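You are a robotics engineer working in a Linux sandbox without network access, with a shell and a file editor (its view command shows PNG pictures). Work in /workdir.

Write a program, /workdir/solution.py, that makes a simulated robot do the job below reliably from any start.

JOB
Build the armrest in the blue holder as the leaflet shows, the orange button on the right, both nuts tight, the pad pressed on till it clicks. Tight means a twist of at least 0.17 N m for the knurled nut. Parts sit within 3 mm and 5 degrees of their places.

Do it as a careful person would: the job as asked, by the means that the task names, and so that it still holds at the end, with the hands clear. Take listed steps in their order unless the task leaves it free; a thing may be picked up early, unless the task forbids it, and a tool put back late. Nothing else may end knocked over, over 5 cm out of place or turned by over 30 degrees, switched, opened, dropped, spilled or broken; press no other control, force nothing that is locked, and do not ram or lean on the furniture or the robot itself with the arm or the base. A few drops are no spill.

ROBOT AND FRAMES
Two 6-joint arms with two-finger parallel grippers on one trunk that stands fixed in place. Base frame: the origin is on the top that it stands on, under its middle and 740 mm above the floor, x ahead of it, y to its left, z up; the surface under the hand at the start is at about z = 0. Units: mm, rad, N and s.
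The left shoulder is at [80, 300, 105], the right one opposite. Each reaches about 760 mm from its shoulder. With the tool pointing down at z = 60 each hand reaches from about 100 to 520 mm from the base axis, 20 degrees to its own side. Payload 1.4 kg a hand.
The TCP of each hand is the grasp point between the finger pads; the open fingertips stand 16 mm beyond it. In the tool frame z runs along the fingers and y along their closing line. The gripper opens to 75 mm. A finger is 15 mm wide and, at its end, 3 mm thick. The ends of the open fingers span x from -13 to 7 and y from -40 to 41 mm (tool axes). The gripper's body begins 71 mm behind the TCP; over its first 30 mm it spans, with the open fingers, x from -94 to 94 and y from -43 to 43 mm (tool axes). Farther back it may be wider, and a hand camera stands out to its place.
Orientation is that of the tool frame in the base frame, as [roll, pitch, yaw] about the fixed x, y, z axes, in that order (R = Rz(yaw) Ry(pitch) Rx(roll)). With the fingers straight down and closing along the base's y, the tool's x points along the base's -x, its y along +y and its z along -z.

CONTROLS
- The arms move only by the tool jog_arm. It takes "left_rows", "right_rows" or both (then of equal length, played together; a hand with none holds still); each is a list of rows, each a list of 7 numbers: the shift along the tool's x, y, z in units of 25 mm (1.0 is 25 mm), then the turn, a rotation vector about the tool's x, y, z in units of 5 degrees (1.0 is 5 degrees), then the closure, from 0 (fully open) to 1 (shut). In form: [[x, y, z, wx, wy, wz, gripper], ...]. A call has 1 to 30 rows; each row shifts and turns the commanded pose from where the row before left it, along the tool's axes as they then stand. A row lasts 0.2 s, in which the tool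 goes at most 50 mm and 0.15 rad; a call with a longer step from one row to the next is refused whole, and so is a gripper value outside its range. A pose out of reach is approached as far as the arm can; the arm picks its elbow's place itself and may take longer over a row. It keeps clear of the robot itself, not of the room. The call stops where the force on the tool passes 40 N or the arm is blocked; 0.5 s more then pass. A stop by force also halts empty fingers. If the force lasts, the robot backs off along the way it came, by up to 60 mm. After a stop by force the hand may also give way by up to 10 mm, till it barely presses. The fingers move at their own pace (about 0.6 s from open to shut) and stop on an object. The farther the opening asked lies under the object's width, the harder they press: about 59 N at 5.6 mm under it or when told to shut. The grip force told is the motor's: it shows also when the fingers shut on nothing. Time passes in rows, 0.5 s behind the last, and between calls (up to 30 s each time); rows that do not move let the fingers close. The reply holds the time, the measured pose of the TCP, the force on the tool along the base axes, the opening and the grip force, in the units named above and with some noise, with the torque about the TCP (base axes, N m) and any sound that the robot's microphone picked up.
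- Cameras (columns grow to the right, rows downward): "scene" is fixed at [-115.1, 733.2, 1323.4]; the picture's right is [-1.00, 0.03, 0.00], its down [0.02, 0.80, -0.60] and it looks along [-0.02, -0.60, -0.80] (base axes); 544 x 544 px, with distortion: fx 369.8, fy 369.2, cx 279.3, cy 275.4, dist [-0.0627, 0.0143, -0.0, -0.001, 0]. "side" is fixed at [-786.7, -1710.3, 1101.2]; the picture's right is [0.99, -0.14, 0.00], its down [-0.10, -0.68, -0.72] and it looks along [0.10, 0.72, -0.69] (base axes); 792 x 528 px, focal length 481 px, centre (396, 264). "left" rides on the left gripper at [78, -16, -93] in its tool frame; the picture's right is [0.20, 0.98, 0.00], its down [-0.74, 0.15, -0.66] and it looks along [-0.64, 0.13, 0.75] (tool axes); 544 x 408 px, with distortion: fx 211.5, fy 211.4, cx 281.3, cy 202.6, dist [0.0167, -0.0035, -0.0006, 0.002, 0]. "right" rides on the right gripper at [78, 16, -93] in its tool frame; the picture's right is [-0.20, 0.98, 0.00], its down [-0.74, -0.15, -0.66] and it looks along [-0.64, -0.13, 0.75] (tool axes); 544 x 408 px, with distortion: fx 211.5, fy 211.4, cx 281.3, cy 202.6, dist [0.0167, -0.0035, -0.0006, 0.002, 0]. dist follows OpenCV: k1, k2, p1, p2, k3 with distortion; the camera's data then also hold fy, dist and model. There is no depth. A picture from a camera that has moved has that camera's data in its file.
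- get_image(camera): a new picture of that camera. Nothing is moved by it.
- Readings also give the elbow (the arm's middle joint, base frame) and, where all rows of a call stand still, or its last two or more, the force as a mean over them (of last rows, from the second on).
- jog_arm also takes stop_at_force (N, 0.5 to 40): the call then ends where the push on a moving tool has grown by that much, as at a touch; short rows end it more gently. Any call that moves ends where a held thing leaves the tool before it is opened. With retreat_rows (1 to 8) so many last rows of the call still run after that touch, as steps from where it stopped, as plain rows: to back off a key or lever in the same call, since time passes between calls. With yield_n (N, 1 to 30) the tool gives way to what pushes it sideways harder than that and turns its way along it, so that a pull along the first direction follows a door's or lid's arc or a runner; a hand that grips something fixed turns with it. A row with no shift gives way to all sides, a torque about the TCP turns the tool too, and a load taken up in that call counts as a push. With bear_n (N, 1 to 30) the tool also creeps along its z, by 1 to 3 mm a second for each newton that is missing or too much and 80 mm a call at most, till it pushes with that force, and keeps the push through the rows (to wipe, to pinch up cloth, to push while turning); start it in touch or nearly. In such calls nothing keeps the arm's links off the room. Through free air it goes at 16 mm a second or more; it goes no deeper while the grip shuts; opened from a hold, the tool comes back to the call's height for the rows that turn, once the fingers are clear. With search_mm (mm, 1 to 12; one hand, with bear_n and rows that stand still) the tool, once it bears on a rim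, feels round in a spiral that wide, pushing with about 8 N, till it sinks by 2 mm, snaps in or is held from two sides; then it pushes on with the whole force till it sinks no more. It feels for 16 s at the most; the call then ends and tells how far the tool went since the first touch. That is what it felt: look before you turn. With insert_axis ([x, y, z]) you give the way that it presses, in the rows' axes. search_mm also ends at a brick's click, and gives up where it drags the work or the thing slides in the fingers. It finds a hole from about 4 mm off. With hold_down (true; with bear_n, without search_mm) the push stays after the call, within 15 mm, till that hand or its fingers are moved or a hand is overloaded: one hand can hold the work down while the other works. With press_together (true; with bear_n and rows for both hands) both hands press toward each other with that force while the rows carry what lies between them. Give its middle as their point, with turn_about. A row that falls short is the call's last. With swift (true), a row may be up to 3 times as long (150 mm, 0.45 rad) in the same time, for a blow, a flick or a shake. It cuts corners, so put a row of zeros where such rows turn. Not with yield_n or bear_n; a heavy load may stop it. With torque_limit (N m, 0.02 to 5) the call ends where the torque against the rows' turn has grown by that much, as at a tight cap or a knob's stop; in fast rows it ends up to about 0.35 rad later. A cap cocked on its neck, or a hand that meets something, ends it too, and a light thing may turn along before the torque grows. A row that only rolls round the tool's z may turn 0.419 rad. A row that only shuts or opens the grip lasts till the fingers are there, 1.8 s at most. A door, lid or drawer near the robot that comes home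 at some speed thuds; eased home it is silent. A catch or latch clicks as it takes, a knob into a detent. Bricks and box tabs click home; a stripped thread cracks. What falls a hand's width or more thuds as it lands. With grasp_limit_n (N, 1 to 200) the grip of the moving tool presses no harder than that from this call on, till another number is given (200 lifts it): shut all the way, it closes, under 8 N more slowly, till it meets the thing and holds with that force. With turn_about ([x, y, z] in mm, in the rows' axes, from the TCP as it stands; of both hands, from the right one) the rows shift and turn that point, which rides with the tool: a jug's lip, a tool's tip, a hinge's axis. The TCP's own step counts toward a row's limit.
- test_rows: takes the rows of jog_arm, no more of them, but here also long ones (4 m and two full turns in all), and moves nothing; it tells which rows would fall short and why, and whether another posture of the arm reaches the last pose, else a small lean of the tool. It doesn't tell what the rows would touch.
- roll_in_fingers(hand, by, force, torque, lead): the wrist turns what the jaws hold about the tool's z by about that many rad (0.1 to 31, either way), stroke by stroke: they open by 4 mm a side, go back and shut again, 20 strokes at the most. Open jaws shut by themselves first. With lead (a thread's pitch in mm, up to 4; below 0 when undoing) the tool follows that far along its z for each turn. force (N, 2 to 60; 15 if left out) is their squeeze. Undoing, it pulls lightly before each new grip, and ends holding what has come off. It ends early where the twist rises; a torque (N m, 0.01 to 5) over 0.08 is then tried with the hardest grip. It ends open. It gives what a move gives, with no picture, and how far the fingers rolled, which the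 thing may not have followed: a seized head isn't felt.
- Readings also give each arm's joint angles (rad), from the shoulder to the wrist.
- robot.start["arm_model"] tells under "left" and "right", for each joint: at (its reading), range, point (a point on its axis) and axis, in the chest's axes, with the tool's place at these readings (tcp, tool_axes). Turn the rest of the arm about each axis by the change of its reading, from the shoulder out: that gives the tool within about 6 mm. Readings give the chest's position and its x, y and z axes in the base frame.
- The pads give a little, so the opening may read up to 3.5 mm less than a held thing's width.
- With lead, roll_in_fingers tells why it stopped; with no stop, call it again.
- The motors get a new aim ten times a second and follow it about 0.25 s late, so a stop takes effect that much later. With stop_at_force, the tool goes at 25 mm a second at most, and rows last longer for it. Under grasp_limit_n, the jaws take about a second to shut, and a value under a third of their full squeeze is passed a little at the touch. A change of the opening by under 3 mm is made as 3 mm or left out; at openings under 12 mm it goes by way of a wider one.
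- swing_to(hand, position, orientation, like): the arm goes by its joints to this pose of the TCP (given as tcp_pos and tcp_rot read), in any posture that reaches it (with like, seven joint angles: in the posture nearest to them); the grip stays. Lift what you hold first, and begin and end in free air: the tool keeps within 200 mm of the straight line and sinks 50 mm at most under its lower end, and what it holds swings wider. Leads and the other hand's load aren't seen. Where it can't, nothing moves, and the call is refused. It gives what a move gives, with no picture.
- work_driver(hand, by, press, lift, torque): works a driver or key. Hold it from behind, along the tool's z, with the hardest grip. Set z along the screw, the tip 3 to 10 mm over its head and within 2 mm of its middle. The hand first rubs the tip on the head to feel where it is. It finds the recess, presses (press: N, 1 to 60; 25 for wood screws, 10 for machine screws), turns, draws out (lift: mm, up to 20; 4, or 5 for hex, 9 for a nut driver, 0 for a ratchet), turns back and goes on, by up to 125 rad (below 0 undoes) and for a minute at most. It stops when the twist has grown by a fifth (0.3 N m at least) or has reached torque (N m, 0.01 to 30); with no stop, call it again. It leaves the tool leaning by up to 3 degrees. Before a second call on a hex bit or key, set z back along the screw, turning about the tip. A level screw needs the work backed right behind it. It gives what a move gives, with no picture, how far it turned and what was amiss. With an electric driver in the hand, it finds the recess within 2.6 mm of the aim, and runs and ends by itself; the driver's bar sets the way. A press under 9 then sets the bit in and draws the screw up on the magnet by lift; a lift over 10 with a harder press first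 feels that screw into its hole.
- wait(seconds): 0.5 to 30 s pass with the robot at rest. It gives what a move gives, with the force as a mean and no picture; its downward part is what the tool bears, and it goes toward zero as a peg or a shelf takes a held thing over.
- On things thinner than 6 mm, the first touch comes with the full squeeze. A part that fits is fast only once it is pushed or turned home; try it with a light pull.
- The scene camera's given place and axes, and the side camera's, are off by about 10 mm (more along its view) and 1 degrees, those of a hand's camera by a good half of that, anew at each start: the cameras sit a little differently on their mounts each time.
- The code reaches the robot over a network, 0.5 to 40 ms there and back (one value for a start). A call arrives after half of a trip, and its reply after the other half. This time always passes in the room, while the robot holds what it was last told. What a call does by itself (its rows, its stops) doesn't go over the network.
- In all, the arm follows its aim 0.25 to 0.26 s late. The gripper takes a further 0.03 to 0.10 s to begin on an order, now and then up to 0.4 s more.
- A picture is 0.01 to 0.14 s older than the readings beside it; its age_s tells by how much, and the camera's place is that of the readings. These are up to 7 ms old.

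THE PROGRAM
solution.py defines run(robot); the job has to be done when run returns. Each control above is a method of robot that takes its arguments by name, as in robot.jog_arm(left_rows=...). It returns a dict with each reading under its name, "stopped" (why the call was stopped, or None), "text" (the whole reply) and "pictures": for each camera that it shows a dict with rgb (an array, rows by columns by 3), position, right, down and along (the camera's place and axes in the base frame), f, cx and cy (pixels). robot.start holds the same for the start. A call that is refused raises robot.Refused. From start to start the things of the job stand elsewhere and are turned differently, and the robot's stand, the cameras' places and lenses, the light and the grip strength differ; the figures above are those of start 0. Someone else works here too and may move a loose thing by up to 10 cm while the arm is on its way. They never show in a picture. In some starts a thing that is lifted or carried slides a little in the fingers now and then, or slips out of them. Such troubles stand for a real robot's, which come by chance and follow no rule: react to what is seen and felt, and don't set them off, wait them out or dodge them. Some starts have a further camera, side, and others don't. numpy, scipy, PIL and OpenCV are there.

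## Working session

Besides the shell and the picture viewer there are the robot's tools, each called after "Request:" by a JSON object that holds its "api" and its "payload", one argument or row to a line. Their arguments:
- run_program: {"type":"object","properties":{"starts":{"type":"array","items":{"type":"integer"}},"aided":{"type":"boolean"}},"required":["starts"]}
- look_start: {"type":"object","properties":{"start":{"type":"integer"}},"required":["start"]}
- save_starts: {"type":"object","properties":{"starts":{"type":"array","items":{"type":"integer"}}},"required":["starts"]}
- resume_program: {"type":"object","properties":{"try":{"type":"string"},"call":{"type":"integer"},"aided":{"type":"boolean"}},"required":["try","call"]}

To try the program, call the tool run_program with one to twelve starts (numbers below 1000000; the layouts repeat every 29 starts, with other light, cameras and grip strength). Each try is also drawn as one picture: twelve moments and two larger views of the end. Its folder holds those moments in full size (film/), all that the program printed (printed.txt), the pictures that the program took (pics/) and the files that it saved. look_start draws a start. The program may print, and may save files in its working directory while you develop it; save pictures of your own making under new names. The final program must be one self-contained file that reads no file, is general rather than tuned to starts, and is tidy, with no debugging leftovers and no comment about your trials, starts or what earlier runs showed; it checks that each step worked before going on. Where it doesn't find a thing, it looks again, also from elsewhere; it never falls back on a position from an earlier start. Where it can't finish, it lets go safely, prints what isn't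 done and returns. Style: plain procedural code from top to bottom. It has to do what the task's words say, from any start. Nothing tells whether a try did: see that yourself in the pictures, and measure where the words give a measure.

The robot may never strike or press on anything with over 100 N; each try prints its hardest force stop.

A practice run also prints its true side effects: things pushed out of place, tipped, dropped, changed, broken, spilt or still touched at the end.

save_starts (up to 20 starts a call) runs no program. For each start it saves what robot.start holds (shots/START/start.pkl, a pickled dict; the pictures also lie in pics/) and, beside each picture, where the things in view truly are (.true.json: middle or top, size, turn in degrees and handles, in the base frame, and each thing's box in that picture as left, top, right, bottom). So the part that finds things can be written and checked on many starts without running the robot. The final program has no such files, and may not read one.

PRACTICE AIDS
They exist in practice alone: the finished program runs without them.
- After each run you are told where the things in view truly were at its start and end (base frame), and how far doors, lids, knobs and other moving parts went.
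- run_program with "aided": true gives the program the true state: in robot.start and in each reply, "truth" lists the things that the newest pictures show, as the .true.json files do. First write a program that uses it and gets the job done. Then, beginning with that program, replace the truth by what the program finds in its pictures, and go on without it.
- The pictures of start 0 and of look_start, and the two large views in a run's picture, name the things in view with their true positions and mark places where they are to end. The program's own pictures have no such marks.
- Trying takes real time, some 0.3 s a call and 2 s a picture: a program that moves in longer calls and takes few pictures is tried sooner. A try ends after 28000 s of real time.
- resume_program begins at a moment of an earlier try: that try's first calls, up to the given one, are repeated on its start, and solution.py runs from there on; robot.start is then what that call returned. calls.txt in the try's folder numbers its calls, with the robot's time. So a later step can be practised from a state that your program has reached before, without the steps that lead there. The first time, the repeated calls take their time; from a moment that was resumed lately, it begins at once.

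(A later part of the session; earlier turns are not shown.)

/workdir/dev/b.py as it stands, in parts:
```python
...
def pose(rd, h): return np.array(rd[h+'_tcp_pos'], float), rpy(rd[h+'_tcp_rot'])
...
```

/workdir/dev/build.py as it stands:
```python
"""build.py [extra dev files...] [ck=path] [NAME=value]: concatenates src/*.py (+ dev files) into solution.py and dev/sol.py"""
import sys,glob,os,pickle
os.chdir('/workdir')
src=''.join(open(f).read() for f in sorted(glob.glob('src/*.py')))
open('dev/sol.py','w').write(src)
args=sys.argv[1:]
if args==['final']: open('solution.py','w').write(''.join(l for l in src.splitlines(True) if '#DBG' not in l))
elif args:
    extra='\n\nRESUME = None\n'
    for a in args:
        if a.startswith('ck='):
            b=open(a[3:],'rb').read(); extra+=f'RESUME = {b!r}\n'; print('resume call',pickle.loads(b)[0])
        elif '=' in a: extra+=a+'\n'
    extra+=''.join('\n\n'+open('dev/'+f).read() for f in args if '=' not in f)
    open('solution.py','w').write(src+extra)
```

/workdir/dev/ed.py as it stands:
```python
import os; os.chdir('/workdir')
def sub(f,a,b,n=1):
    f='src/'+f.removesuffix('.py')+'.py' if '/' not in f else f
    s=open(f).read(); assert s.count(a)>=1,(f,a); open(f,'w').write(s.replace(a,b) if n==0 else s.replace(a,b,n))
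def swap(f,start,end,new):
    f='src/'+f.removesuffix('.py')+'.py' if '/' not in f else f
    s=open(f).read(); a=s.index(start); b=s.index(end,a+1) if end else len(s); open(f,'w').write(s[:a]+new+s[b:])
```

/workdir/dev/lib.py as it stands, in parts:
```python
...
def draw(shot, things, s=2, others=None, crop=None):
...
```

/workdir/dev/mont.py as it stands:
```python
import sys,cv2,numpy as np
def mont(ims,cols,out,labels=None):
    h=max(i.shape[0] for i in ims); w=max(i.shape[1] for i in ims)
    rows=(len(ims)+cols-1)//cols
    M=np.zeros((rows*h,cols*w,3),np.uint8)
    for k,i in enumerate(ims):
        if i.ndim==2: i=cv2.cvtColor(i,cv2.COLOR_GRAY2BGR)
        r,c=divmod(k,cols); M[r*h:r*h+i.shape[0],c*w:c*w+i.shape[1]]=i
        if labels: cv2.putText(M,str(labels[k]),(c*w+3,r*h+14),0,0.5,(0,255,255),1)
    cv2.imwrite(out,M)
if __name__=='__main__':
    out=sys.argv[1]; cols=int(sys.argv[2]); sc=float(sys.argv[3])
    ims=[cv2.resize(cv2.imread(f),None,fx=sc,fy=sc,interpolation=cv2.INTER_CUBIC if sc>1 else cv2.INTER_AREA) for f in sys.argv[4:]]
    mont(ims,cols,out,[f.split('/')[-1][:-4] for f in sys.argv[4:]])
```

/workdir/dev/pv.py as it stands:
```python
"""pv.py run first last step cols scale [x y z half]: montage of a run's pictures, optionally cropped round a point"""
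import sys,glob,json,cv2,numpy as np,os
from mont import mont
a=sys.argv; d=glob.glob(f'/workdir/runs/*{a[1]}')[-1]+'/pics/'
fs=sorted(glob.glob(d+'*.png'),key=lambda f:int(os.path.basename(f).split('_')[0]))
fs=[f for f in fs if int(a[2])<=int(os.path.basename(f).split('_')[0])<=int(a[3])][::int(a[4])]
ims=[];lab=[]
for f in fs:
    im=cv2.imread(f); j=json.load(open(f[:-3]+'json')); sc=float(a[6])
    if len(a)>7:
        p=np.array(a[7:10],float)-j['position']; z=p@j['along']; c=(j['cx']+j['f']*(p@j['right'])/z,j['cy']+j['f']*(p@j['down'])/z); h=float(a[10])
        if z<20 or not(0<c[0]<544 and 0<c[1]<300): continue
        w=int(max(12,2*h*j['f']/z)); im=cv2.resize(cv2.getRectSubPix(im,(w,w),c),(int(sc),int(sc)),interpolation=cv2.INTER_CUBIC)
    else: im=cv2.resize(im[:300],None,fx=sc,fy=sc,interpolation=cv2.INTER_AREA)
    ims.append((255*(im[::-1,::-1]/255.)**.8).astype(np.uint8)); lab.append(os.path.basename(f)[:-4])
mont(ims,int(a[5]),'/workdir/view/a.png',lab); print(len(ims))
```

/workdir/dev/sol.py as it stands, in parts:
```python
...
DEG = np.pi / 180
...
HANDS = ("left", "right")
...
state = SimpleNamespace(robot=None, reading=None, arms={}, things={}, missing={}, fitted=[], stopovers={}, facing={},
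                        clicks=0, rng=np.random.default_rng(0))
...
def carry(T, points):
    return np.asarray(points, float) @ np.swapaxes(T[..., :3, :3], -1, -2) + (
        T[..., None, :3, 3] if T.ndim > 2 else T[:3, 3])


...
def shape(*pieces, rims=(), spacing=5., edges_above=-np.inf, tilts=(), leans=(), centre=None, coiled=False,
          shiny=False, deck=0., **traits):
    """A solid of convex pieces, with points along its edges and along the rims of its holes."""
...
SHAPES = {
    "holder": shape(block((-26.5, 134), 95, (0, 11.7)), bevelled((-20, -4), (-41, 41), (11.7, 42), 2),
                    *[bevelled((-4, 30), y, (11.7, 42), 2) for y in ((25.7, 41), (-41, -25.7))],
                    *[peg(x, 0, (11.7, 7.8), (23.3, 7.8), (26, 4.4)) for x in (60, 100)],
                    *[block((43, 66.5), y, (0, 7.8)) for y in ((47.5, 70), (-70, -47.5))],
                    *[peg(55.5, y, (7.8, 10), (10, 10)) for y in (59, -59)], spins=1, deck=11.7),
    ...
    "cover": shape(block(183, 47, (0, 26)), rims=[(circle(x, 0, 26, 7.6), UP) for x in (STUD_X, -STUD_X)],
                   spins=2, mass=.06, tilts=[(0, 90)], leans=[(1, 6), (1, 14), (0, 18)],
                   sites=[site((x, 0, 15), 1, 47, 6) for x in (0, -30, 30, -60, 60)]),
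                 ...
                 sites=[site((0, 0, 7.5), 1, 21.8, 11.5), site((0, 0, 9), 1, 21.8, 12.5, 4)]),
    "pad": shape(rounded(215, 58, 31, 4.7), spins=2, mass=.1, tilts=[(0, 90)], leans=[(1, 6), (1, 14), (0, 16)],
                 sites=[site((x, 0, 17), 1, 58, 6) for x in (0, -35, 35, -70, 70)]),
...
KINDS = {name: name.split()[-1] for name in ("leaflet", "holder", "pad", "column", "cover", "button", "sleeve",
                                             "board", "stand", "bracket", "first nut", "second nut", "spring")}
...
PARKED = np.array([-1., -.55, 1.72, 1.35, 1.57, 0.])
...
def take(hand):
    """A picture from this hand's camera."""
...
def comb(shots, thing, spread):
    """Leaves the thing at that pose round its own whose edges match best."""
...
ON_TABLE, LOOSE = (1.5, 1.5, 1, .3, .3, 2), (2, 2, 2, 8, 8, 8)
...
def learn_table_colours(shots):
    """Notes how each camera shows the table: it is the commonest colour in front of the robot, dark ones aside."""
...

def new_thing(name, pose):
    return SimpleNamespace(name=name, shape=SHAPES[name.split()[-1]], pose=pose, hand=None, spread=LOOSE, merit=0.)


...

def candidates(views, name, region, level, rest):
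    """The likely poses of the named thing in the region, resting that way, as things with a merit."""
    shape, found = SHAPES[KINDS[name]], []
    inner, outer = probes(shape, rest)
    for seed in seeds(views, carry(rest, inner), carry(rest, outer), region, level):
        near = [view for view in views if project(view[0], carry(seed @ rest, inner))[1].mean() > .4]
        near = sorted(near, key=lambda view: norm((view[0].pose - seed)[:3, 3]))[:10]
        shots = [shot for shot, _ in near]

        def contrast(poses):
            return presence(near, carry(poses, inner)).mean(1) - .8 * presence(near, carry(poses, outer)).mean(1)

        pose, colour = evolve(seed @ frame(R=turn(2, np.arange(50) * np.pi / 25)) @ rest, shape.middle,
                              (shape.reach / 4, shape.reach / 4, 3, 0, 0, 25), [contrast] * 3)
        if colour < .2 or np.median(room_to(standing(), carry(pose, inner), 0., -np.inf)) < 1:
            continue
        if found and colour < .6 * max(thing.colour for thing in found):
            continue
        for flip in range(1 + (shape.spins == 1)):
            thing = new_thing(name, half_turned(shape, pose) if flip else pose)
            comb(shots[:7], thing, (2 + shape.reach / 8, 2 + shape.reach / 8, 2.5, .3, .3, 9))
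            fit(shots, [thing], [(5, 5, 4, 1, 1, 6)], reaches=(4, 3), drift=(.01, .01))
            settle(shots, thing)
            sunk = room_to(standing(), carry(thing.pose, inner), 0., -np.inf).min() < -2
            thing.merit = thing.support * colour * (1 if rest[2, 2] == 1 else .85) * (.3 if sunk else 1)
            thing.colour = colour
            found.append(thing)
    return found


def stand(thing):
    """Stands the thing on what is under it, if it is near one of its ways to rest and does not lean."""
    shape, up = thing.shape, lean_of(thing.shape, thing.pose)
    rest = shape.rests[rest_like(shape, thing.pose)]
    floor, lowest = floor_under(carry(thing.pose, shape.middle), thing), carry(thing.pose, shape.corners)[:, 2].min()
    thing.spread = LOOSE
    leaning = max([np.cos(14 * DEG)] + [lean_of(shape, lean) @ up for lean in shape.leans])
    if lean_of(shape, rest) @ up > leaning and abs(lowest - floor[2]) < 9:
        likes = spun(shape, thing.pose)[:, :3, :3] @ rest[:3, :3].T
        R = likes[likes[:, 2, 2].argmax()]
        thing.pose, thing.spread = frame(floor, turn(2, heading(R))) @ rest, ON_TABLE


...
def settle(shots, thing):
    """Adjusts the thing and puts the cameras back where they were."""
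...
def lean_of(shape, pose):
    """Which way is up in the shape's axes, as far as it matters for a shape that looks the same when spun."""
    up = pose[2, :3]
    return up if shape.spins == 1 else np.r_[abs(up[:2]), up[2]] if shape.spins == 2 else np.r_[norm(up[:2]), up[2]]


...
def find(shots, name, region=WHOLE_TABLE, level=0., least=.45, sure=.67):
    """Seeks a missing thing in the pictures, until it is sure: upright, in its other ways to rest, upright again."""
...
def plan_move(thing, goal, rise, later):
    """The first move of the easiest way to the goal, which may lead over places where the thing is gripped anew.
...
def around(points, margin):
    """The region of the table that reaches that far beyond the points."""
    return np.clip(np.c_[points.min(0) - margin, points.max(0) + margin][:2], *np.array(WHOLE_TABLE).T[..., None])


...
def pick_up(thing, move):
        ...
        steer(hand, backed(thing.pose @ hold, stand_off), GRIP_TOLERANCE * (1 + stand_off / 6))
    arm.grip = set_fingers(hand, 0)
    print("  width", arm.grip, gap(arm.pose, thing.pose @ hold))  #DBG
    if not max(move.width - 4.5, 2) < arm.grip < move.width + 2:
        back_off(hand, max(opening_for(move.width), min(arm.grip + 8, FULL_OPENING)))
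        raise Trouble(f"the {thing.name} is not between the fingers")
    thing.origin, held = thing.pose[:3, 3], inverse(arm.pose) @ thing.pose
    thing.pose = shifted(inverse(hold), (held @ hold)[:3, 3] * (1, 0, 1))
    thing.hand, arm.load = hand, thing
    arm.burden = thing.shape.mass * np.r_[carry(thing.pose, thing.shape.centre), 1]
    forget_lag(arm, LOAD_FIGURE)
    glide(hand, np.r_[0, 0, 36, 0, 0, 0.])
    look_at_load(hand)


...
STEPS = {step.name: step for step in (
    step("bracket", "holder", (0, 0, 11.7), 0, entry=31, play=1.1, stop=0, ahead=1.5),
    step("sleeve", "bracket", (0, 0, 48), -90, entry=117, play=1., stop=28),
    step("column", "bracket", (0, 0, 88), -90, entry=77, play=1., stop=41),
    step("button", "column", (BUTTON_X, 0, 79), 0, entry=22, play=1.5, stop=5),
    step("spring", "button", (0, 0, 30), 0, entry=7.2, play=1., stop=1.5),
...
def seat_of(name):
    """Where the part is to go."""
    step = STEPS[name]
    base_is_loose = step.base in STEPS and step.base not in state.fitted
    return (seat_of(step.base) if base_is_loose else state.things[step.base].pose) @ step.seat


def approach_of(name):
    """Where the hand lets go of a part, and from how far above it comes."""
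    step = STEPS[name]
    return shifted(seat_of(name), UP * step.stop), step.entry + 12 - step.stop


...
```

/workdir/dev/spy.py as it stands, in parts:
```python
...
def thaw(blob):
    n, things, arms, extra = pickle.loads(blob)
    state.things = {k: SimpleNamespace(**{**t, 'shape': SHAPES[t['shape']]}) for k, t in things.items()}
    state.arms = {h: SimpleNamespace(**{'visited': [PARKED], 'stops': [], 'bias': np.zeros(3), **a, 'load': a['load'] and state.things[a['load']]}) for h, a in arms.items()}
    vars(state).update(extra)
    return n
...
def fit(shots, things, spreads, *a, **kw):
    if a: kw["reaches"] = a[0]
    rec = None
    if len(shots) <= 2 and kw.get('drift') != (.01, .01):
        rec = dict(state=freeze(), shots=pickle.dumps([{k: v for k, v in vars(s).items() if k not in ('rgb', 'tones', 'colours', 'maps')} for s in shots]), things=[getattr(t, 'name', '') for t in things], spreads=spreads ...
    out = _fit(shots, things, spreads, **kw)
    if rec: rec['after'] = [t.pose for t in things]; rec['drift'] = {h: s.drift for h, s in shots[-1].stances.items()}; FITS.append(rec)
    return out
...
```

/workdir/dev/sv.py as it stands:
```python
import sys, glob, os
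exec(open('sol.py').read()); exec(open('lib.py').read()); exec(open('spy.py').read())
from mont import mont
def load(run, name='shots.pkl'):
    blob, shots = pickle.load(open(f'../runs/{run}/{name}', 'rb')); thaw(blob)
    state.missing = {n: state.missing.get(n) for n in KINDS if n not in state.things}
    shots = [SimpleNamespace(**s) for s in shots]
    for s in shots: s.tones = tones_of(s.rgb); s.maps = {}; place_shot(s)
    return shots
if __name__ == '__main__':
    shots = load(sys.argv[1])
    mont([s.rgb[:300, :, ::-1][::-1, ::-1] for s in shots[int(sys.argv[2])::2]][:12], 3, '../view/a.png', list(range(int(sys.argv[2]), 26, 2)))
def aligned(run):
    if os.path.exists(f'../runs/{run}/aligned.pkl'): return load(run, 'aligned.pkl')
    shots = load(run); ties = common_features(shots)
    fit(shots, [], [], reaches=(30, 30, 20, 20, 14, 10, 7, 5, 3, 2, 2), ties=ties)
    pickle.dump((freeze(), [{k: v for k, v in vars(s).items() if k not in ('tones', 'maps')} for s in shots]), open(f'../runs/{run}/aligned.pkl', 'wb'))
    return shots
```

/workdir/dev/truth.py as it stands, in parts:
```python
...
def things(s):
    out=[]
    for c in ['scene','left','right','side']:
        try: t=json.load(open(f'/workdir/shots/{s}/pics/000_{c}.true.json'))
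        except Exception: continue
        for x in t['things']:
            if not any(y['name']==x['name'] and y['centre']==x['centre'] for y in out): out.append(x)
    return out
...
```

```bash
cd /workdir/dev; export OPENBLAS_NUM_THREADS=1; cat > offl.py <<'E'
from sv import *
import json
def shots_from(run, first, last):
    fs=sorted(glob.glob(f'../runs/{run}/pics/*.png'),key=lambda f:int(os.path.basename(f).split('_')[0])); out=[]
    for f in fs:
        n,hand=os.path.basename(f)[:-4].split('_')
        if not first<=int(n)<=last or hand not in HANDS: continue
        p=json.load(open(f[:-3]+'json')); p['rgb']=cv2.imread(f)[...,::-1]
        state.robot=SimpleNamespace(get_image=lambda camera:{'pictures':{camera:p}},n=0)
        for a in state.arms.values(): a.motors=PARKED.copy(); a.stance=None; a.way=np.zeros(6); a.opening=62.
        out.append(take(hand))
    return out
E
cat > t_lean.py <<'E'
from offl import *
S=load('055_start198'); learn_table_colours(S); tc={h:state.arms[h].table_colour for h in HANDS}
thaw(open('../runs/055_start198/ck_survey.pkl','rb').read())
for h in HANDS: state.arms[h].table_colour=tc[h]
for n in list(STEPS)[:-1]: state.things[n].pose=seat_of(n); state.fitted.append(n)
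for a,b in ((849,868),(963,983)):
    state.things.pop('pad',None); state.missing={'pad':None}
    shots=shots_from('054_start198',a,b); t=time.time()
    print(len(shots),find(shots,'pad',around(np.array([[407.,-26,25]]),150)),time.time()-t)
pad=state.things['pad']
shots=shots_from('054_start198',953,957); settle(shots,pad); print(pad.support,pad.spread,carry(pad.pose,pad.shape.middle),pad.pose[2,:3])
mont([draw(s,[pad],1) for s in shots],3,'../view/a.png')
m=plan_move(pad,*approach_of('pad'),[]); print(m.hand,m.goal)
E
python t_lean.py
```

```text
  pad        8  | [405 -37  26] y-171 t13L c0.55 s0.73 m0.34 | [404 -35  20] y11 t7L c0.60 s0.43 m0.22 | [405 -34  16] y-172 t0 c0.54 s0.37 m0.20
10 True 6.661919355392456
  pad        14  | [405 -38  26] y-171 t13L c0.63 s0.71 m0.38 | [403 -39  26] y9 t6L c0.64 s0.58 m0.31 | [406 -40  32] y10 t13L c0.48 s0.34 m0.14
10 True 6.241211175918579
0.7928046592287591 (2, 2, 2, 8, 8, 8) [404.49 -38.31  26.24] [0.04 0.22 0.98]
left None
```

```bash
cd /workdir; python dev/build.py lib.py spy.py x_job.py; python /tmp/chk.py
```

```text
UNDEFINED top y
UNDEFINED top x
UNDEFINED top z
UNDEFINED top side
UNDEFINED top across
UNDEFINED top name
UNDEFINED top pair
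UNDEFINED top piece
UNDEFINED top back
UNDEFINED top thick
UNDEFINED top i
unused rounded bulge
unused shape side
unused genexpr box
unused fit count
unused fit camera_motion
unused edge_maps direction
unused edge_maps belief
unused comb score
unused grips closing
unused grips leans
unused glide pivot
unused take_post shot
unused let_go others
unused worst_support shot
unused measure t
unused plan_strokes able
unused scene_at due
unused pin_is_covered button
unused pin_is_covered points
unused draw o
UNDEFINED run DROP
never used ['run', 'ERR0', 'TRUE0', 'truth_things', 'load_shots', 'base64', 'zlib']
shapes same True True
```

Request:
{"api": "run_program", "payload": {
  "starts": [192,194,195,197,198,201,202]
}}

```text
start 192: the program ran to its end; ended at 1895 s after 986 calls; force stops 0; side effects: none; picture: runs/056_start192/film.png
truly, at the start (base frame, mm): arm bracket middle [155.0, 9.0, 83.0], turned 75.0 degrees; guide sleeve middle [224.0, 145.0, 20.0], turned 80.0 degrees; arm column middle [339.0, -64.0, 18.0], turned 171.0 degrees; height button middle [267.0, -291.0, 19.0], turned -102.0 degrees; button spring middle [395.0, -286.0, 6.0], turned 131.0 degrees; head cover middle [331.0, -413.0, 13.0], turned -90.0 degrees; knurled nut middle [172.0, -405.0, 6.0], turned -48.0 degrees; knurled nut middle [250.0, -557.0, 6.0], turned -102.0 degrees; arm pad middle [440.0, -477.0, 16.0], turned -97.0 degrees; fittings board middle [256.0, -430.0, 6.0], turned -90.0 degrees; column stand middle [362.0, 79.0, 16.0], turned -118.0 degrees; leaflet middle [607.0, -512.0, 133.0], turned -92.0 degrees
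truly, at the end (base frame, mm): arm bracket middle [335.0, -200.0, 95.0], turned -91.0 degrees; guide sleeve middle [276.0, -200.0, 80.0], turned 90.0 degrees; arm column middle [277.0, -199.0, 168.0], turned -91.0 degrees; height button middle [276.0, -247.0, 198.0], turned -121.0 degrees; head cover middle [277.0, -199.0, 211.0], turned -91.0 degrees; knurled nut middle [275.0, -274.0, 229.0], turned -134.0 degrees; knurled nut middle [278.0, -124.0, 229.0], turned 54.0 degrees; arm pad middle [277.0, -199.0, 233.0], turned 89.0 degrees; fittings board middle [256.0, -430.0, 6.0], turned -90.0 degrees
cover is not where it was. / SOUND 983 heard: snap / ALL DONE
done 9 calls 986 cpu 348 MB 414

start 194: the program ran to its end; ended at 1702 s after 935 calls; force stops 0; side effects: none; picture: runs/056_start194/film.png
truly, at the start (base frame, mm): arm bracket middle [457.0, 163.0, 83.0], turned -155.0 degrees; guide sleeve middle [137.0, 8.0, 20.0], turned -164.0 degrees; arm column middle [203.0, 183.0, 68.0], turned -94.0 degrees; height button middle [282.0, -8.0, 19.0], turned 45.0 degrees; head cover middle [339.0, -161.0, 13.0], turned -87.0 degrees; knurled nut middle [115.0, -47.0, 6.0], turned -22.0 degrees; knurled nut middle [256.0, -181.0, 14.0], turned -1.0 degrees; arm pad middle [423.0, -161.0, 16.0], turned -94.0 degrees; column stand middle [366.0, 400.0, 16.0], turned -90.0 degrees; fittings board middle [264.0, -154.0, 6.0], turned -87.0 degrees; leaflet middle [589.0, -146.0, 133.0], turned -89.0 degrees
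truly, at the end (base frame, mm): arm bracket middle [334.0, 100.0, 95.0], turned -91.0 degrees; guide sleeve middle [276.0, 100.0, 80.0], turned -91.0 degrees; arm column middle [276.0, 101.0, 168.0], turned -91.0 degrees; height button middle [276.0, 53.0, 198.0], turned -158.0 degrees; head cover middle [276.0, 101.0, 211.0], turned -91.0 degrees; knurled nut middle [275.0, 26.0, 229.0], turned -16.0 degrees; knurled nut middle [277.0, 176.0, 229.0], turned 21.0 degrees; arm pad middle [276.0, 101.0, 233.0], turned -91.0 degrees; column stand middle [366.0, 400.0, 16.0], turned -90.0 degrees; fittings board middle [264.0, -154.0, 6.0], turned -87.0 degrees
bracket does not go onto the holder. / column does not go onto the bracket. / column does not go onto the bracket. / cover is held in a way that does not suit its place. / SHORT 876 out of reach, approached as far as the arm can: row 1 (row 1 / SOUND 932 heard: snap / ALL DONE
done 9 calls 935 cpu 286 MB 441

start 195: the program ran to its end; ended at 2544 s after 1132 calls; force stops 0; side effects: none; picture: runs/056_start195/film.png
truly, at the start (base frame, mm): arm bracket middle [166.0, 55.0, 83.0], turned -144.0 degrees; guide sleeve middle [315.0, 187.0, 20.0], turned 147.0 degrees; arm column middle [554.0, 174.0, 68.0], turned -110.0 degrees; height button middle [311.0, -118.0, 19.0], turned -121.0 degrees; head cover middle [351.0, -256.0, 13.0], turned -91.0 degrees; knurled nut middle [235.0, -205.0, 10.0], turned 173.0 degrees; knurled nut middle [197.0, -342.0, 14.0], turned -18.0 degrees; arm pad middle [435.0, -216.0, 16.0], turned -89.0 degrees; column stand middle [488.0, 152.0, 16.0], turned -66.0 degrees; leaflet middle [601.0, -251.0, 133.0], turned -95.0 degrees; fittings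 board middle [208.0, -250.0, 6.0], turned -83.0 degrees
truly, at the end (base frame, mm): arm bracket middle [181.0, 11.0, 88.0], turned -123.0 degrees; guide sleeve middle [315.0, 187.0, 20.0], turned 147.0 degrees; arm column middle [554.0, 174.0, 68.0], turned -110.0 degrees; height button middle [311.0, -118.0, 19.0], turned -121.0 degrees; head cover middle [351.0, -256.0, 13.0], turned -91.0 degrees; knurled nut middle [235.0, -205.0, 10.0], turned 173.0 degrees; knurled nut middle [197.0, -342.0, 14.0], turned -18.0 degrees; arm pad middle [435.0, -216.0, 16.0], turned -89.0 degrees; fittings board middle [208.0, -250.0, 6.0], turned -83.0 degrees
STOP 111 stopped in row 11 (left hand): the held thing left the tool;  / left arm was stopped on its way. / bracket has slipped out of the fingers. / bracket is not where it was. / bracket is not where it was. / bracket is not where it was. / bracket is not where it was. / bracket is not where it was. / bracket is not where it was. / bracket is not where it was. / bracket is not where it was. / bracket is not where it was. / bracket is not where it was. / bracket is not where it was. / bracket is not where it was. / raise Trouble(f"the {name} is nowhere to be seen") / <run_path>.Trouble: the bracket is nowhere to be seen
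done 0 calls 1132 cpu 812 MB 437

start 197: the program ran to its end; ended at 1647 s after 944 calls; force stops 0; side effects: none; picture: runs/056_start197/film.png
truly, at the start (base frame, mm): arm bracket middle [142.0, 56.0, 83.0], turned 151.0 degrees; guide sleeve middle [565.0, 95.0, 20.0], turned 36.0 degrees; arm column middle [343.0, -20.0, 80.0], turned 50.0 degrees; height button middle [188.0, -218.0, 19.0], turned 40.0 degrees; button spring middle [366.0, 120.0, 6.0], turned -51.0 degrees; head cover middle [344.0, -260.0, 13.0], turned -95.0 degrees; knurled nut middle [92.0, -142.0, 6.0], turned 151.0 degrees; knurled nut middle [164.0, -268.0, 6.0], turned 75.0 degrees; arm pad middle [441.0, -250.0, 16.0], turned -98.0 degrees; column stand middle [366.0, 300.0, 16.0], turned -90.0 degrees; fittings board middle [256.0, -230.0, 6.0], turned -90.0 degrees; leaflet middle [612.0, -302.0, 133.0], turned -89.0 degrees
truly, at the end (base frame, mm): arm bracket middle [335.0, 0.0, 95.0], turned -91.0 degrees; guide sleeve middle [276.0, 0.0, 80.0], turned 90.0 degrees; arm column middle [276.0, 1.0, 168.0], turned -91.0 degrees; height button middle [276.0, -46.0, 198.0], turned 136.0 degrees; head cover middle [277.0, 0.0, 211.0], turned -91.0 degrees; arm pad middle [277.0, 0.0, 233.0], turned -91.0 degrees; fittings board middle [256.0, -230.0, 6.0], turned -90.0 degrees; column stand middle [366.0, 300.0, 16.0], turned -90.0 degrees
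column does not go onto the bracket. / column does not go onto the bracket. / column does not go onto the bracket. / SOUND 941 heard: snap / ALL DONE
done 9 calls 944 cpu 258 MB 473

start 198: the program ran to its end; ended at 1550 s after 820 calls; force stops 0; side effects: none; picture: runs/056_start198/film.png
truly, at the start (base frame, mm): arm bracket middle [223.0, -28.0, 83.0], turned 125.0 degrees; guide sleeve middle [34.0, -144.0, 20.0], turned -25.0 degrees; arm column middle [171.0, 126.0, 68.0], turned 37.0 degrees; height button middle [350.0, -258.0, 13.0], turned -51.0 degrees; button spring middle [366.0, -192.0, 6.0], turned 49.0 degrees; head cover middle [337.0, 79.0, 13.0], turned 172.0 degrees; knurled nut middle [433.0, -217.0, 6.0], turned -4.0 degrees; knurled nut middle [543.0, -387.0, 6.0], turned -97.0 degrees; arm pad middle [539.0, -214.0, 16.0], turned -49.0 degrees; fittings board middle [345.0, -350.0, 6.0], turned -55.0 degrees; leaflet middle [698.0, -138.0, 133.0], turned -43.0 degrees; column stand middle [48.0, 123.0, 16.0], turned -57.0 degrees
truly, at the end (base frame, mm): arm bracket middle [308.0, -117.0, 95.0], turned -46.0 degrees; guide sleeve middle [266.0, -157.0, 80.0], turned 135.0 degrees; arm column middle [266.0, -157.0, 168.0], turned -47.0 degrees; height button middle [298.0, -191.0, 198.0], turned -77.0 degrees; head cover middle [266.0, -158.0, 211.0], turned 133.0 degrees; knurled nut middle [214.0, -103.0, 229.0], turned -60.0 degrees; arm pad middle [266.0, -158.0, 233.0], turned 133.0 degrees; fittings board middle [345.0, -350.0, 6.0], turned -55.0 degrees; column stand middle [48.0, 123.0, 16.0], turned -57.0 degrees
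button is not where it was. / spring is not where it was. / spring is not where it was. / SOUND 817 heard: snap / ALL DONE
done 9 calls 820 cpu 270 MB 414

start 201: the program ran to its end; ended at 1523 s after 833 calls; force stops 0; side effects: none; picture: runs/056_start201/film.png
truly, at the start (base frame, mm): arm bracket middle [311.0, 241.0, 83.0], turned -63.0 degrees; guide sleeve middle [221.0, 419.0, 20.0], turned 126.0 degrees; arm column middle [548.0, 284.0, 68.0], turned -29.0 degrees; height button middle [125.0, -40.0, 19.0], turned 172.0 degrees; head cover middle [337.0, -140.0, 13.0], turned -94.0 degrees; arm pad middle [430.0, -115.0, 16.0], turned -84.0 degrees; leaflet middle [586.0, -223.0, 133.0], turned -90.0 degrees; column stand middle [480.0, 313.0, 16.0], turned -100.0 degrees; fittings board middle [256.0, -130.0, 6.0], turned -90.0 degrees
truly, at the end (base frame, mm): arm bracket middle [334.0, 100.0, 95.0], turned -91.0 degrees; guide sleeve middle [276.0, 100.0, 80.0], turned 90.0 degrees; arm column middle [276.0, 100.0, 168.0], turned -91.0 degrees; height button middle [276.0, 53.0, 198.0], turned 124.0 degrees; head cover middle [276.0, 101.0, 211.0], turned -91.0 degrees; arm pad middle [276.0, 101.0, 233.0], turned -91.0 degrees; fittings board middle [256.0, -130.0, 6.0], turned -90.0 degrees; column stand middle [480.0, 313.0, 16.0], turned -100.0 degrees
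cover does not go onto the column. / SOUND 830 heard: snap / ALL DONE
done 9 calls 833 cpu 259 MB 430

start 202: the program ran to its end; ended at 1509 s after 764 calls; force stops 0; side effects: none; picture: runs/056_start202/film.png
truly, at the start (base frame, mm): arm bracket middle [455.0, 33.0, 83.0], turned -24.0 degrees; guide sleeve middle [104.0, 110.0, 20.0], turned 126.0 degrees; arm column middle [308.0, 278.0, 68.0], turned 98.0 degrees; height button middle [233.0, -131.0, 19.0], turned -117.0 degrees; head cover middle [362.0, -336.0, 13.0], turned -87.0 degrees; knurled nut middle [348.0, -212.0, 6.0], turned -89.0 degrees; knurled nut middle [160.0, -408.0, 6.0], turned -68.0 degrees; arm pad middle [442.0, -360.0, 16.0], turned -88.0 degrees; column stand middle [364.0, 237.0, 16.0], turned -106.0 degrees; fittings board middle [256.0, -330.0, 6.0], turned -90.0 degrees; leaflet middle [604.0, -338.0, 133.0], turned -86.0 degrees
truly, at the end (base frame, mm): arm bracket middle [335.0, -100.0, 95.0], turned -91.0 degrees; guide sleeve middle [276.0, -100.0, 80.0], turned 89.0 degrees; arm column middle [277.0, -100.0, 168.0], turned -91.0 degrees; height button middle [276.0, -146.0, 198.0], turned -52.0 degrees; head cover middle [276.0, -100.0, 211.0], turned 88.0 degrees; knurled nut middle [278.0, -25.0, 229.0], turned -127.0 degrees; arm pad middle [276.0, -100.0, 233.0], turned -92.0 degrees; fittings board middle [256.0, -330.0, 6.0], turned -90.0 degrees; column stand middle [364.0, 237.0, 16.0], turned -106.0 degrees
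SOUND 761 heard: snap / ALL DONE
done 9 calls 764 cpu 277 MB 470
```

```bash
cd /workdir; cut -c1-230 runs/056_start195/log.txt | head -60; ls runs/056_start195 | head -60 | tr '\n' ' '
```

```text
lea 0.65; hol 0.80; pad 0.96; col 0.86; cov 0.88; boa 0.82; sta 0.78; bra 0.87; but 0.81; sle 0.86; fir 0.86; sec 0.62; spr 0.72; MISSING []
== checkpoint survey call 74 t 154.9 cpu 95
  inspect bracket left 3 [174.31  57.21  82.61] 0 False 0.85
move bracket left 6.0 [118.04  57.16   0.  ] [ 0.57  0.   -0.82]
  pick bracket [  0.92 604.51] [-1.16  0.2  -0.28  0.09  0.11 -0.31] 83
  pick bracket [  0.9  649.23] [-0.96  0.56 -0.14  0.17  0.18 -0.16] 85
  width 5.9 [-0.13  0.34 -0.69 -0.   -0.   -0.  ]
  in hand 0.92 [ 0.16 -0.02 -0.14  0.08 -0.09  0.18] 89
  in hand 0.92 [-0.2  -0.03  0.09  0.   -0.08  0.06] 91
  on table [-0.13  0.8   1.28  0.   -0.   -0.  ]
  inspect bracket left 3 [159.39  13.68  82.63] 0 False 0.83
move bracket left 6.0 None [-0.57  0.   -0.82]
  pick bracket [  0.8 683.5] [-1.57  0.27  0.08  0.25 -0.12 -0.16] 104
  pick bracket [  0.83 698.25] [-1.83 -0.01  0.68  0.34 -0.14 -0.11] 106
  width 5.9 [ 0.48  0.55 -0.45  0.    0.   -0.  ]
  in hand 0.37 [ 20.14  -3.23 -14.76  -0.56   9.72  -2.08] 110
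== checkpoint bracket_held call 110 t 253.4 cpu 129
   STOP 111 stopped in row 11 (left hand): the held thing left the tool; the commanded pose is now the measured one
Trying again: the left arm was stopped on its way.
Trying again: the bracket has slipped out of the fingers.
  bracket    148  | [194  10  92] y-31 t1L c0.47 s0.49 m0.23 | [195   9  83] y-31 t1 c0.50 s0.40 m0.20 | [203   3  92] y149 t1L c0.50 s0.37 m0.19
  bracket    154  | [196   8  84] y-34 t0 c0.51 s0.46 m0.23 | [198   6  84] y147 t0 c0.51 s0.39 m0.20 | [183  23  72] y42 t90L c0.42 s0.31 m0.11
Trying again: the bracket is not where it was.
  bracket    171  | [196  11  84] y-32 t0 c0.55 s0.37 m0.20 | [198  11  83] y-32 t0 c0.53 s0.38 m0.20 | [204   6  84] y148 t0 c0.53 s0.34 m0.18
  bracket    192  | [196  10  85] y-32 t0 c0.48 s0.43 m0.21 | [196  11  85] y-32 t0 c0.47 s0.43 m0.20 | [202   7  84] y148 t0 c0.48 s0.37 m0.18
  bracket    228  | [196   9  84] y-31 t0 c0.49 s0.43 m0.21 | [195  10  83] y-31 t0 c0.46 s0.43 m0.20 | [202   6  83] y148 t0 c0.49 s0.37 m0.18
  bracket    265  | [195   9  92] y-32 t1L c0.50 s0.46 m0.23 | [196   9  92] y-32 t1L c0.50 s0.44 m0.22 | [204   6  84] y149 t0 c0.50 s0.35 m0.17
  bracket    271  | [196   9  83] y-33 t0 c0.51 s0.48 m0.24 | [200   5  92] y147 t1L c0.51 s0.44 m0.22 | [197   9  83] y-34 t0 c0.46 s0.43 m0.20
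Trying again: the bracket is not where it was.
  bracket    284  | [194  11  92] y-32 t1L c0.46 s0.50 m0.23 | [196  11  84] y-32 t0 c0.53 s0.43 m0.23 | [202   7  84] y148 t0 c0.53 s0.38 m0.20
  bracket    290  | [201   6  83] y148 t0 c0.61 s0.43 m0.26 | [196   8  82] y-33 t0 c0.61 s0.37 m0.23 | [196   8  83] y-32 t0 c0.51 s0.36 m0.18
Trying again: the bracket is not where it was.
  bracket    306  | [195  11  84] y-32 t0 c0.56 s0.45 m0.25 | [195  11  83] y-32 t0 c0.49 s0.45 m0.22 | [198   8  84] y148 t0 c0.56 s0.39 m0.22
  bracket    322  | [201   7  92] y148 t1L c0.52 s0.37 m0.19 | [196  11  84] y-33 t0 c0.52 s0.34 m0.18 | [196  11  84] y-32 t0 c0.50 s0.35 m0.17
  bracket    358  | [195  10  92] y-32 t1L c0.54 s0.48 m0.26 | [202   5  83] y147 t0 c0.54 s0.39 m0.21 | [195  10  83] y-32 t0 c0.49 s0.41 m0.20
  bracket    365  | [197   9  82] y-32 t0 c0.56 s0.47 m0.26 | [202   6  83] y-32 t0 c0.49 s0.45 m0.22 | [208   4  83] y148 t0 c0.56 s0.38 m0.21
Trying again: the bracket is not where it was.
  bracket    379  | [194  10  94] y-32 t1L c0.51 s0.46 m0.24 | [196  10  84] y-31 t0 c0.53 s0.39 m0.21 | [202   6  84] y148 t0 c0.53 s0.34 m0.18
  bracket    386  | [200   6  84] y148 t0 c0.58 s0.49 m0.28 | [202   6  83] y-33 t0 c0.58 s0.45 m0.26 | [201   4  84] y147 t0 c0.49 s0.48 m0.23
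Trying again: the bracket is not where it was.
  bracket    404  | [194  10  84] y-31 t1 c0.49 s0.38 m0.19 | [196  12  84] y-29 t1 c0.44 s0.41 m0.18 | [195  10  84] y147 t0 c0.49 s0.27 m0.13
  bracket    421  | [197  10  85] y-32 t0 c0.50 s0.42 m0.21 | [196   9  84] y-32 t0 c0.49 s0.39 m0.19 | [203   5  85] y148 t0 c0.50 s0.35 m0.17
  bracket    454  | [197   8  84] y-31 t1 c0.53 s0.41 m0.22 | [193  11  84] y-31 t0 c0.51 s0.41 m0.21 | [201   8  83] y149 t0 c0.53 s0.40 m0.21
  bracket    489  | [196   9  92] y-32 t1L c0.58 s0.58 m0.33 | [201   6  93] y148 t1L c0.58 s0.45 m0.26 | [196   8  85] y-33 t0 c0.48 s0.52 m0.25
  bracket    494  | [195   8  84] y-32 t0 c0.56 s0.39 m0.22 | [201   4  84] y147 t0 c0.48 s0.44 m0.21 | [207   2  83] y148 t0 c0.56 s0.37 m0.21
Trying again: the bracket is not where it was.
  bracket    508  | [196   9  92] y-32 t0L c0.51 s0.43 m0.22 | [194  11  84] y-31 t0 c0.50 s0.38 m0.19 | [202   6  83] y148 t0 c0.51 s0.34 m0.17
  bracket    524  | [196   8  85] y-32 t0 c0.63 s0.39 m0.24 | [202   5  85] y148 t0 c0.63 s0.37 m0.23 | [196   8  85] y-33 t0 c0.52 s0.37 m0.20
  bracket    556  | [197   9  84] y-32 t0 c0.43 s0.45 m0.20 | [198   9  84] y-32 t0 c0.43 s0.45 m0.19 | [202   5  84] y148 t0 c0.43 s0.36 m0.15
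  bracket    563  | [197   8  92] y-32 t1L c0.54 s0.43 m0.23 | [203   5  83] y142 t0 c0.51 s0.29 m0.15 | [224 -54  25] y-122 t90 c0.39 s0.30 m0.10
Trying again: the bracket is not where it was.
  bracket    576  | [196   9  92] y-32 t1L c0.47 s0.52 m0.24 | [196  10  84] y-32 t0 c0.50 s0.45 m0.22 | [203   5  83] y148 t1 c0.50 s0.41 m0.20
  bracket    582  | [197   7  83] y-32 t0 c0.58 s0.50 m0.29 | [197   8  93] y148 t2L c0.58 s0.46 m0.27 | [194   8  95] y-32 t1L c0.45 s0.50 m0.23
Trying again: the bracket is not where it was.
  bracket    594  | [196  10  92] y-32 t1L c0.56 s0.45 m0.25 | [203   7  84] y149 t0 c0.56 s0.39 m0.22 | [198  10  84] y-31 t0 c0.51 s0.39 m0.20
  bracket    611  | [195  10  93] y-32 t1L c0.51 s0.46 m0.23 | [196  10  93] y-32 t1L c0.44 s0.45 m0.20 | [200   8  84] y149 t0 c0.51 s0.36 m0.18
  bracket    617  | [196  10  84] y-31 t0 c0.53 s0.46 m0.25 | [203   3  83] y148 t0 c0.53 s0.46 m0.24 | [197   9  92] y-32 t0L c0.42 s0.47 m0.20
Trying again: the bracket is not where it was.
  bracket    632  | [197  11  84] y-32 t1 c0.57 s0.47 m0.27 | [197   9  84] y-31 t0 c0.52 s0.46 m0.24 | [202   6  83] y148 t0 c0.57 s0.41 m0.23
  bracket    638  | [203   6  83] y148 t0 c0.52 s0.47 m0.25 | [199   8  82] y-32 t0 c0.52 s0.41 m0.21 | [202   7  83] y148 t0 c0.41 s0.47 m0.19
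calls.txt ck_bracket_held.pkl ck_survey.pkl film film.png find_1000_bra.pkl find_1036_bra.pkl find_1078_bra.pkl find_1132_bra.pkl find_134_bra.pkl find_141_bra.pkl find_162_bra.pkl find_197_bra.pkl find_239_bra.pkl find_293_bra.pkl find_301_bra.pkl find_322_bra.pkl find_330_bra.pkl find_351_bra.pkl find_387_bra.pkl find_429_bra.pkl find_436_bra.pkl find_458_bra.pkl find_465_bra.pkl find_487_bra.pkl find_521_bra.pkl find_563_bra.pkl find_618_bra.pkl find_625_bra.pkl find_647_bra.pkl find_682_bra.pkl find_724_bra.pkl find_731_bra.pkl find_753_bra.pkl find_760_bra.pkl find_781_bra.pkl find_815_bra.pkl find_822_bra.pkl find_843_bra.pkl find_851_bra.pkl find_873_bra.pkl find_908_bra.pkl find_915_bra.pkl find_937_bra.pkl find_972_bra.pkl find_979_bra.pkl lags.pkl log.pkl log.txt pics printed.txt shots.pkl solution.py 
```

```bash
cd /workdir/dev; python pv.py 056_start195 95 175 1 6 .5
```

```text
28
```

View /workdir/view/a.png

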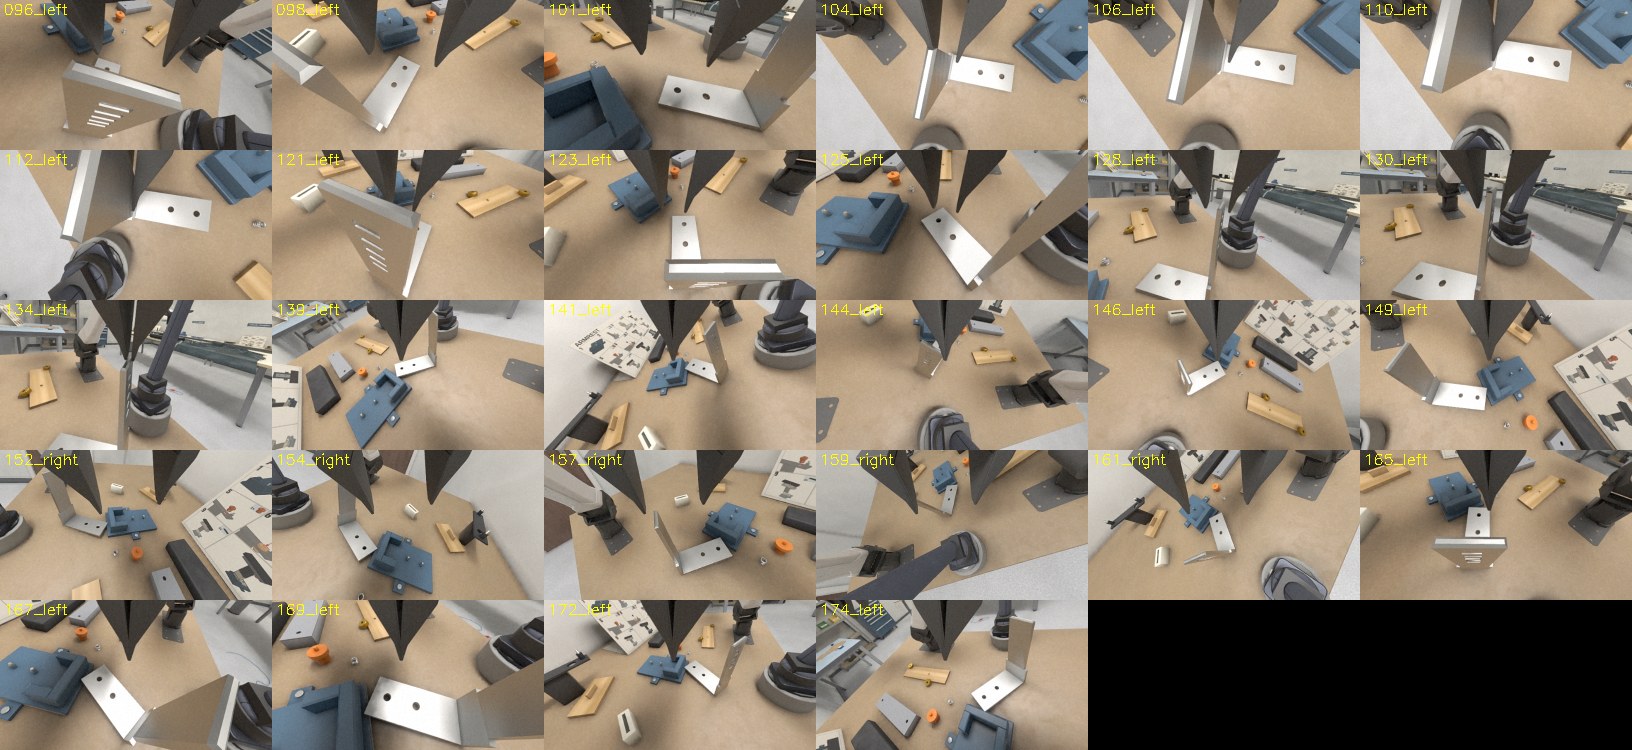

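```bash
cd /workdir/dev; export OPENBLAS_NUM_THREADS=1; cp -r ../src ../src_bak_056; cat > e.py <<'E'
from ed import *
sub('f_find','''    """Stands the thing on what is under it, if it is near one of its ways to rest and does not lean."""
    shape, up = thing.shape, lean_of(thing.shape, thing.pose)
''','''    """Stands the thing on what is under it, if it is near one of its ways to rest and is not known to lie aslant."""
    shape = thing.shape
''')
sub('f_find','''    leaning = max([np.cos(14 * DEG)] + [lean_of(shape, lean) @ up for lean in shape.leans])
    if lean_of(shape, rest) @ up > leaning and abs(lowest - floor[2]) < 9:
''','''    level = not thing.aslant and lean_of(shape, rest) @ lean_of(shape, thing.pose) > np.cos(14 * DEG)
    if level and abs(lowest - floor[2]) < 9:
''')
sub('c_parts',''' leans=[(1, 6), (1, 14), (0, 18)],''','')
sub('c_parts',''' leans=[(1, 6), (1, 14), (0, 16)],''','')
sub('f_find','''def new_thing(name, pose):
    return SimpleNamespace(name=name, shape=SHAPES[name.split()[-1]], pose=pose, hand=None, spread=LOOSE, merit=0.)
''','''def new_thing(name, pose, aslant=False):
    return SimpleNamespace(name=name, shape=SHAPES[KINDS.get(name, name)], pose=pose, aslant=aslant, hand=None,
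                           spread=LOOSE, merit=0.)
''')
sub('f_find','''def candidates(views''','''def level_or_aslant(shots, thing):
    """The thing as it is, or else aslant, as on the edge of another, if the pictures bear that out much better."""
    best = thing
    for _ in range(2):
        other = new_thing(thing.name, best.pose, aslant=True)
        comb(shots[:7], other, (5, 5, 6, 7, 7, 3))
        fit(shots, [other], [np.multiply(LOOSE, 2)], reaches=(4, 3), drift=(.01, .01))
        settle(shots, other)
        if other.support > max(best.support, thing.support + .14):
            best = other
    return best


def candidates(views''')
sub('f_find','''            settle(shots, thing)
            sunk =''','''            settle(shots, thing)
            if state.missing[name] is not None and shape.reach > 30 and .25 < thing.support < .65:
                thing = level_or_aslant(shots, thing)
            sunk =''')
sub('i_handle','''    thing.hand, arm.load = hand, thing
''','''    thing.hand, thing.aslant, arm.load = hand, False, thing
''')
sub('dev/spy.py',"SimpleNamespace(**{**t, 'shape'","SimpleNamespace(**{'aslant': False, **t, 'shape'")
sub('dev/t_lean.py',"state.missing={'pad':None}","state.missing={'pad':np.zeros((1,3))}")
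E
python e.py; python build.py; cat > t_bra.py <<'E'
from sv import *
for n in (134,141,162,197,301,330,436):
    shots=load('056_start195',f'find_{n}_bra.pkl'); t=time.time()
    print(n,len(shots),find(shots,'bracket',around(np.array([[181.,11,25]]),150)),round(time.time()-t))
    b=state.things.get('bracket')
    if b: print('    ',b.pose[2,:3],b.pose[:3,3],b.aslant)
m=plan_move(b,*approach_of('bracket'),[]); print(m.hand,m.goal)
E
python t_bra.py & python t_lean.py; wait
```

```text
  pad        4  | [405 -37  26] y-171 t12L c0.54 s0.74 m0.39
10 True 3.055631637573242
  pad        7  | [405 -38  25] y-171 t13L c0.58 s0.72 m0.42
10 True 2.9692819118499756
0.7935285538848106 (2, 2, 2, 8, 8, 8) [404.95 -38.29  25.41] [0.04 0.22 0.98]
left None
  bracket    5  | [189  13  90] y-32 t6L c0.49 s0.80 m0.40 | [202   4  92] y149 t1L c0.49 s0.37 m0.19
134 10 True 4
     [ 0.1  -0.    0.99] [147.46  39.73   1.44] True
  bracket    7  | [189  12  88] y-32 t6L c0.51 s0.84 m0.42 | [202   5  83] y147 t0 c0.51 s0.43 m0.22
141 3 True 2
     [ 0.1  -0.    0.99] [146.94  38.84  -0.34] True
  bracket    11  | [190  13  89] y-32 t6L c0.54 s0.77 m0.42 | [203   6  84] y148 t0 c0.54 s0.34 m0.19
162 10 True 4
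     [ 0.1  -0.    0.99] [147.59  39.98   1.07] True
  bracket    15  | [189  13  89] y-32 t6L c0.45 s0.80 m0.36 | [202   6  84] y148 t0 c0.45 s0.37 m0.17
197 16 True 4
     [ 0.1  -0.    0.99] [147.4   39.81   1.21] True
  bracket    17  | [190  13  88] y-32 t6L c0.47 s0.81 m0.39 | [197   7  83] y147 t0 c0.47 s0.40 m0.19
301 3 True 2
     [ 0.1  -0.01  1.  ] [147.68  38.99  -0.26] True
  bracket    25  | [189  15  88] y-32 t7L c0.57 s0.69 m0.39 | [202   5  83] y147 t0 c0.57 s0.43 m0.24 | [203   4  83] y148 t0 c0.52 s0.44 m0.23
330 3 True 8
     [ 0.11 -0.02  0.99] [147.29  39.61  -0.52] True
  bracket    27  | [194  11  90] y-32 t6L c0.55 s0.90 m0.49 | [201   7  84] y148 t0 c0.55 s0.37 m0.20 | [ 66 133  82] y133 t0 c0.49 s0.36 m0.18
436 3 True 2
     [0.1  0.   0.99] [151.83  37.35   2.13] True
right None
```

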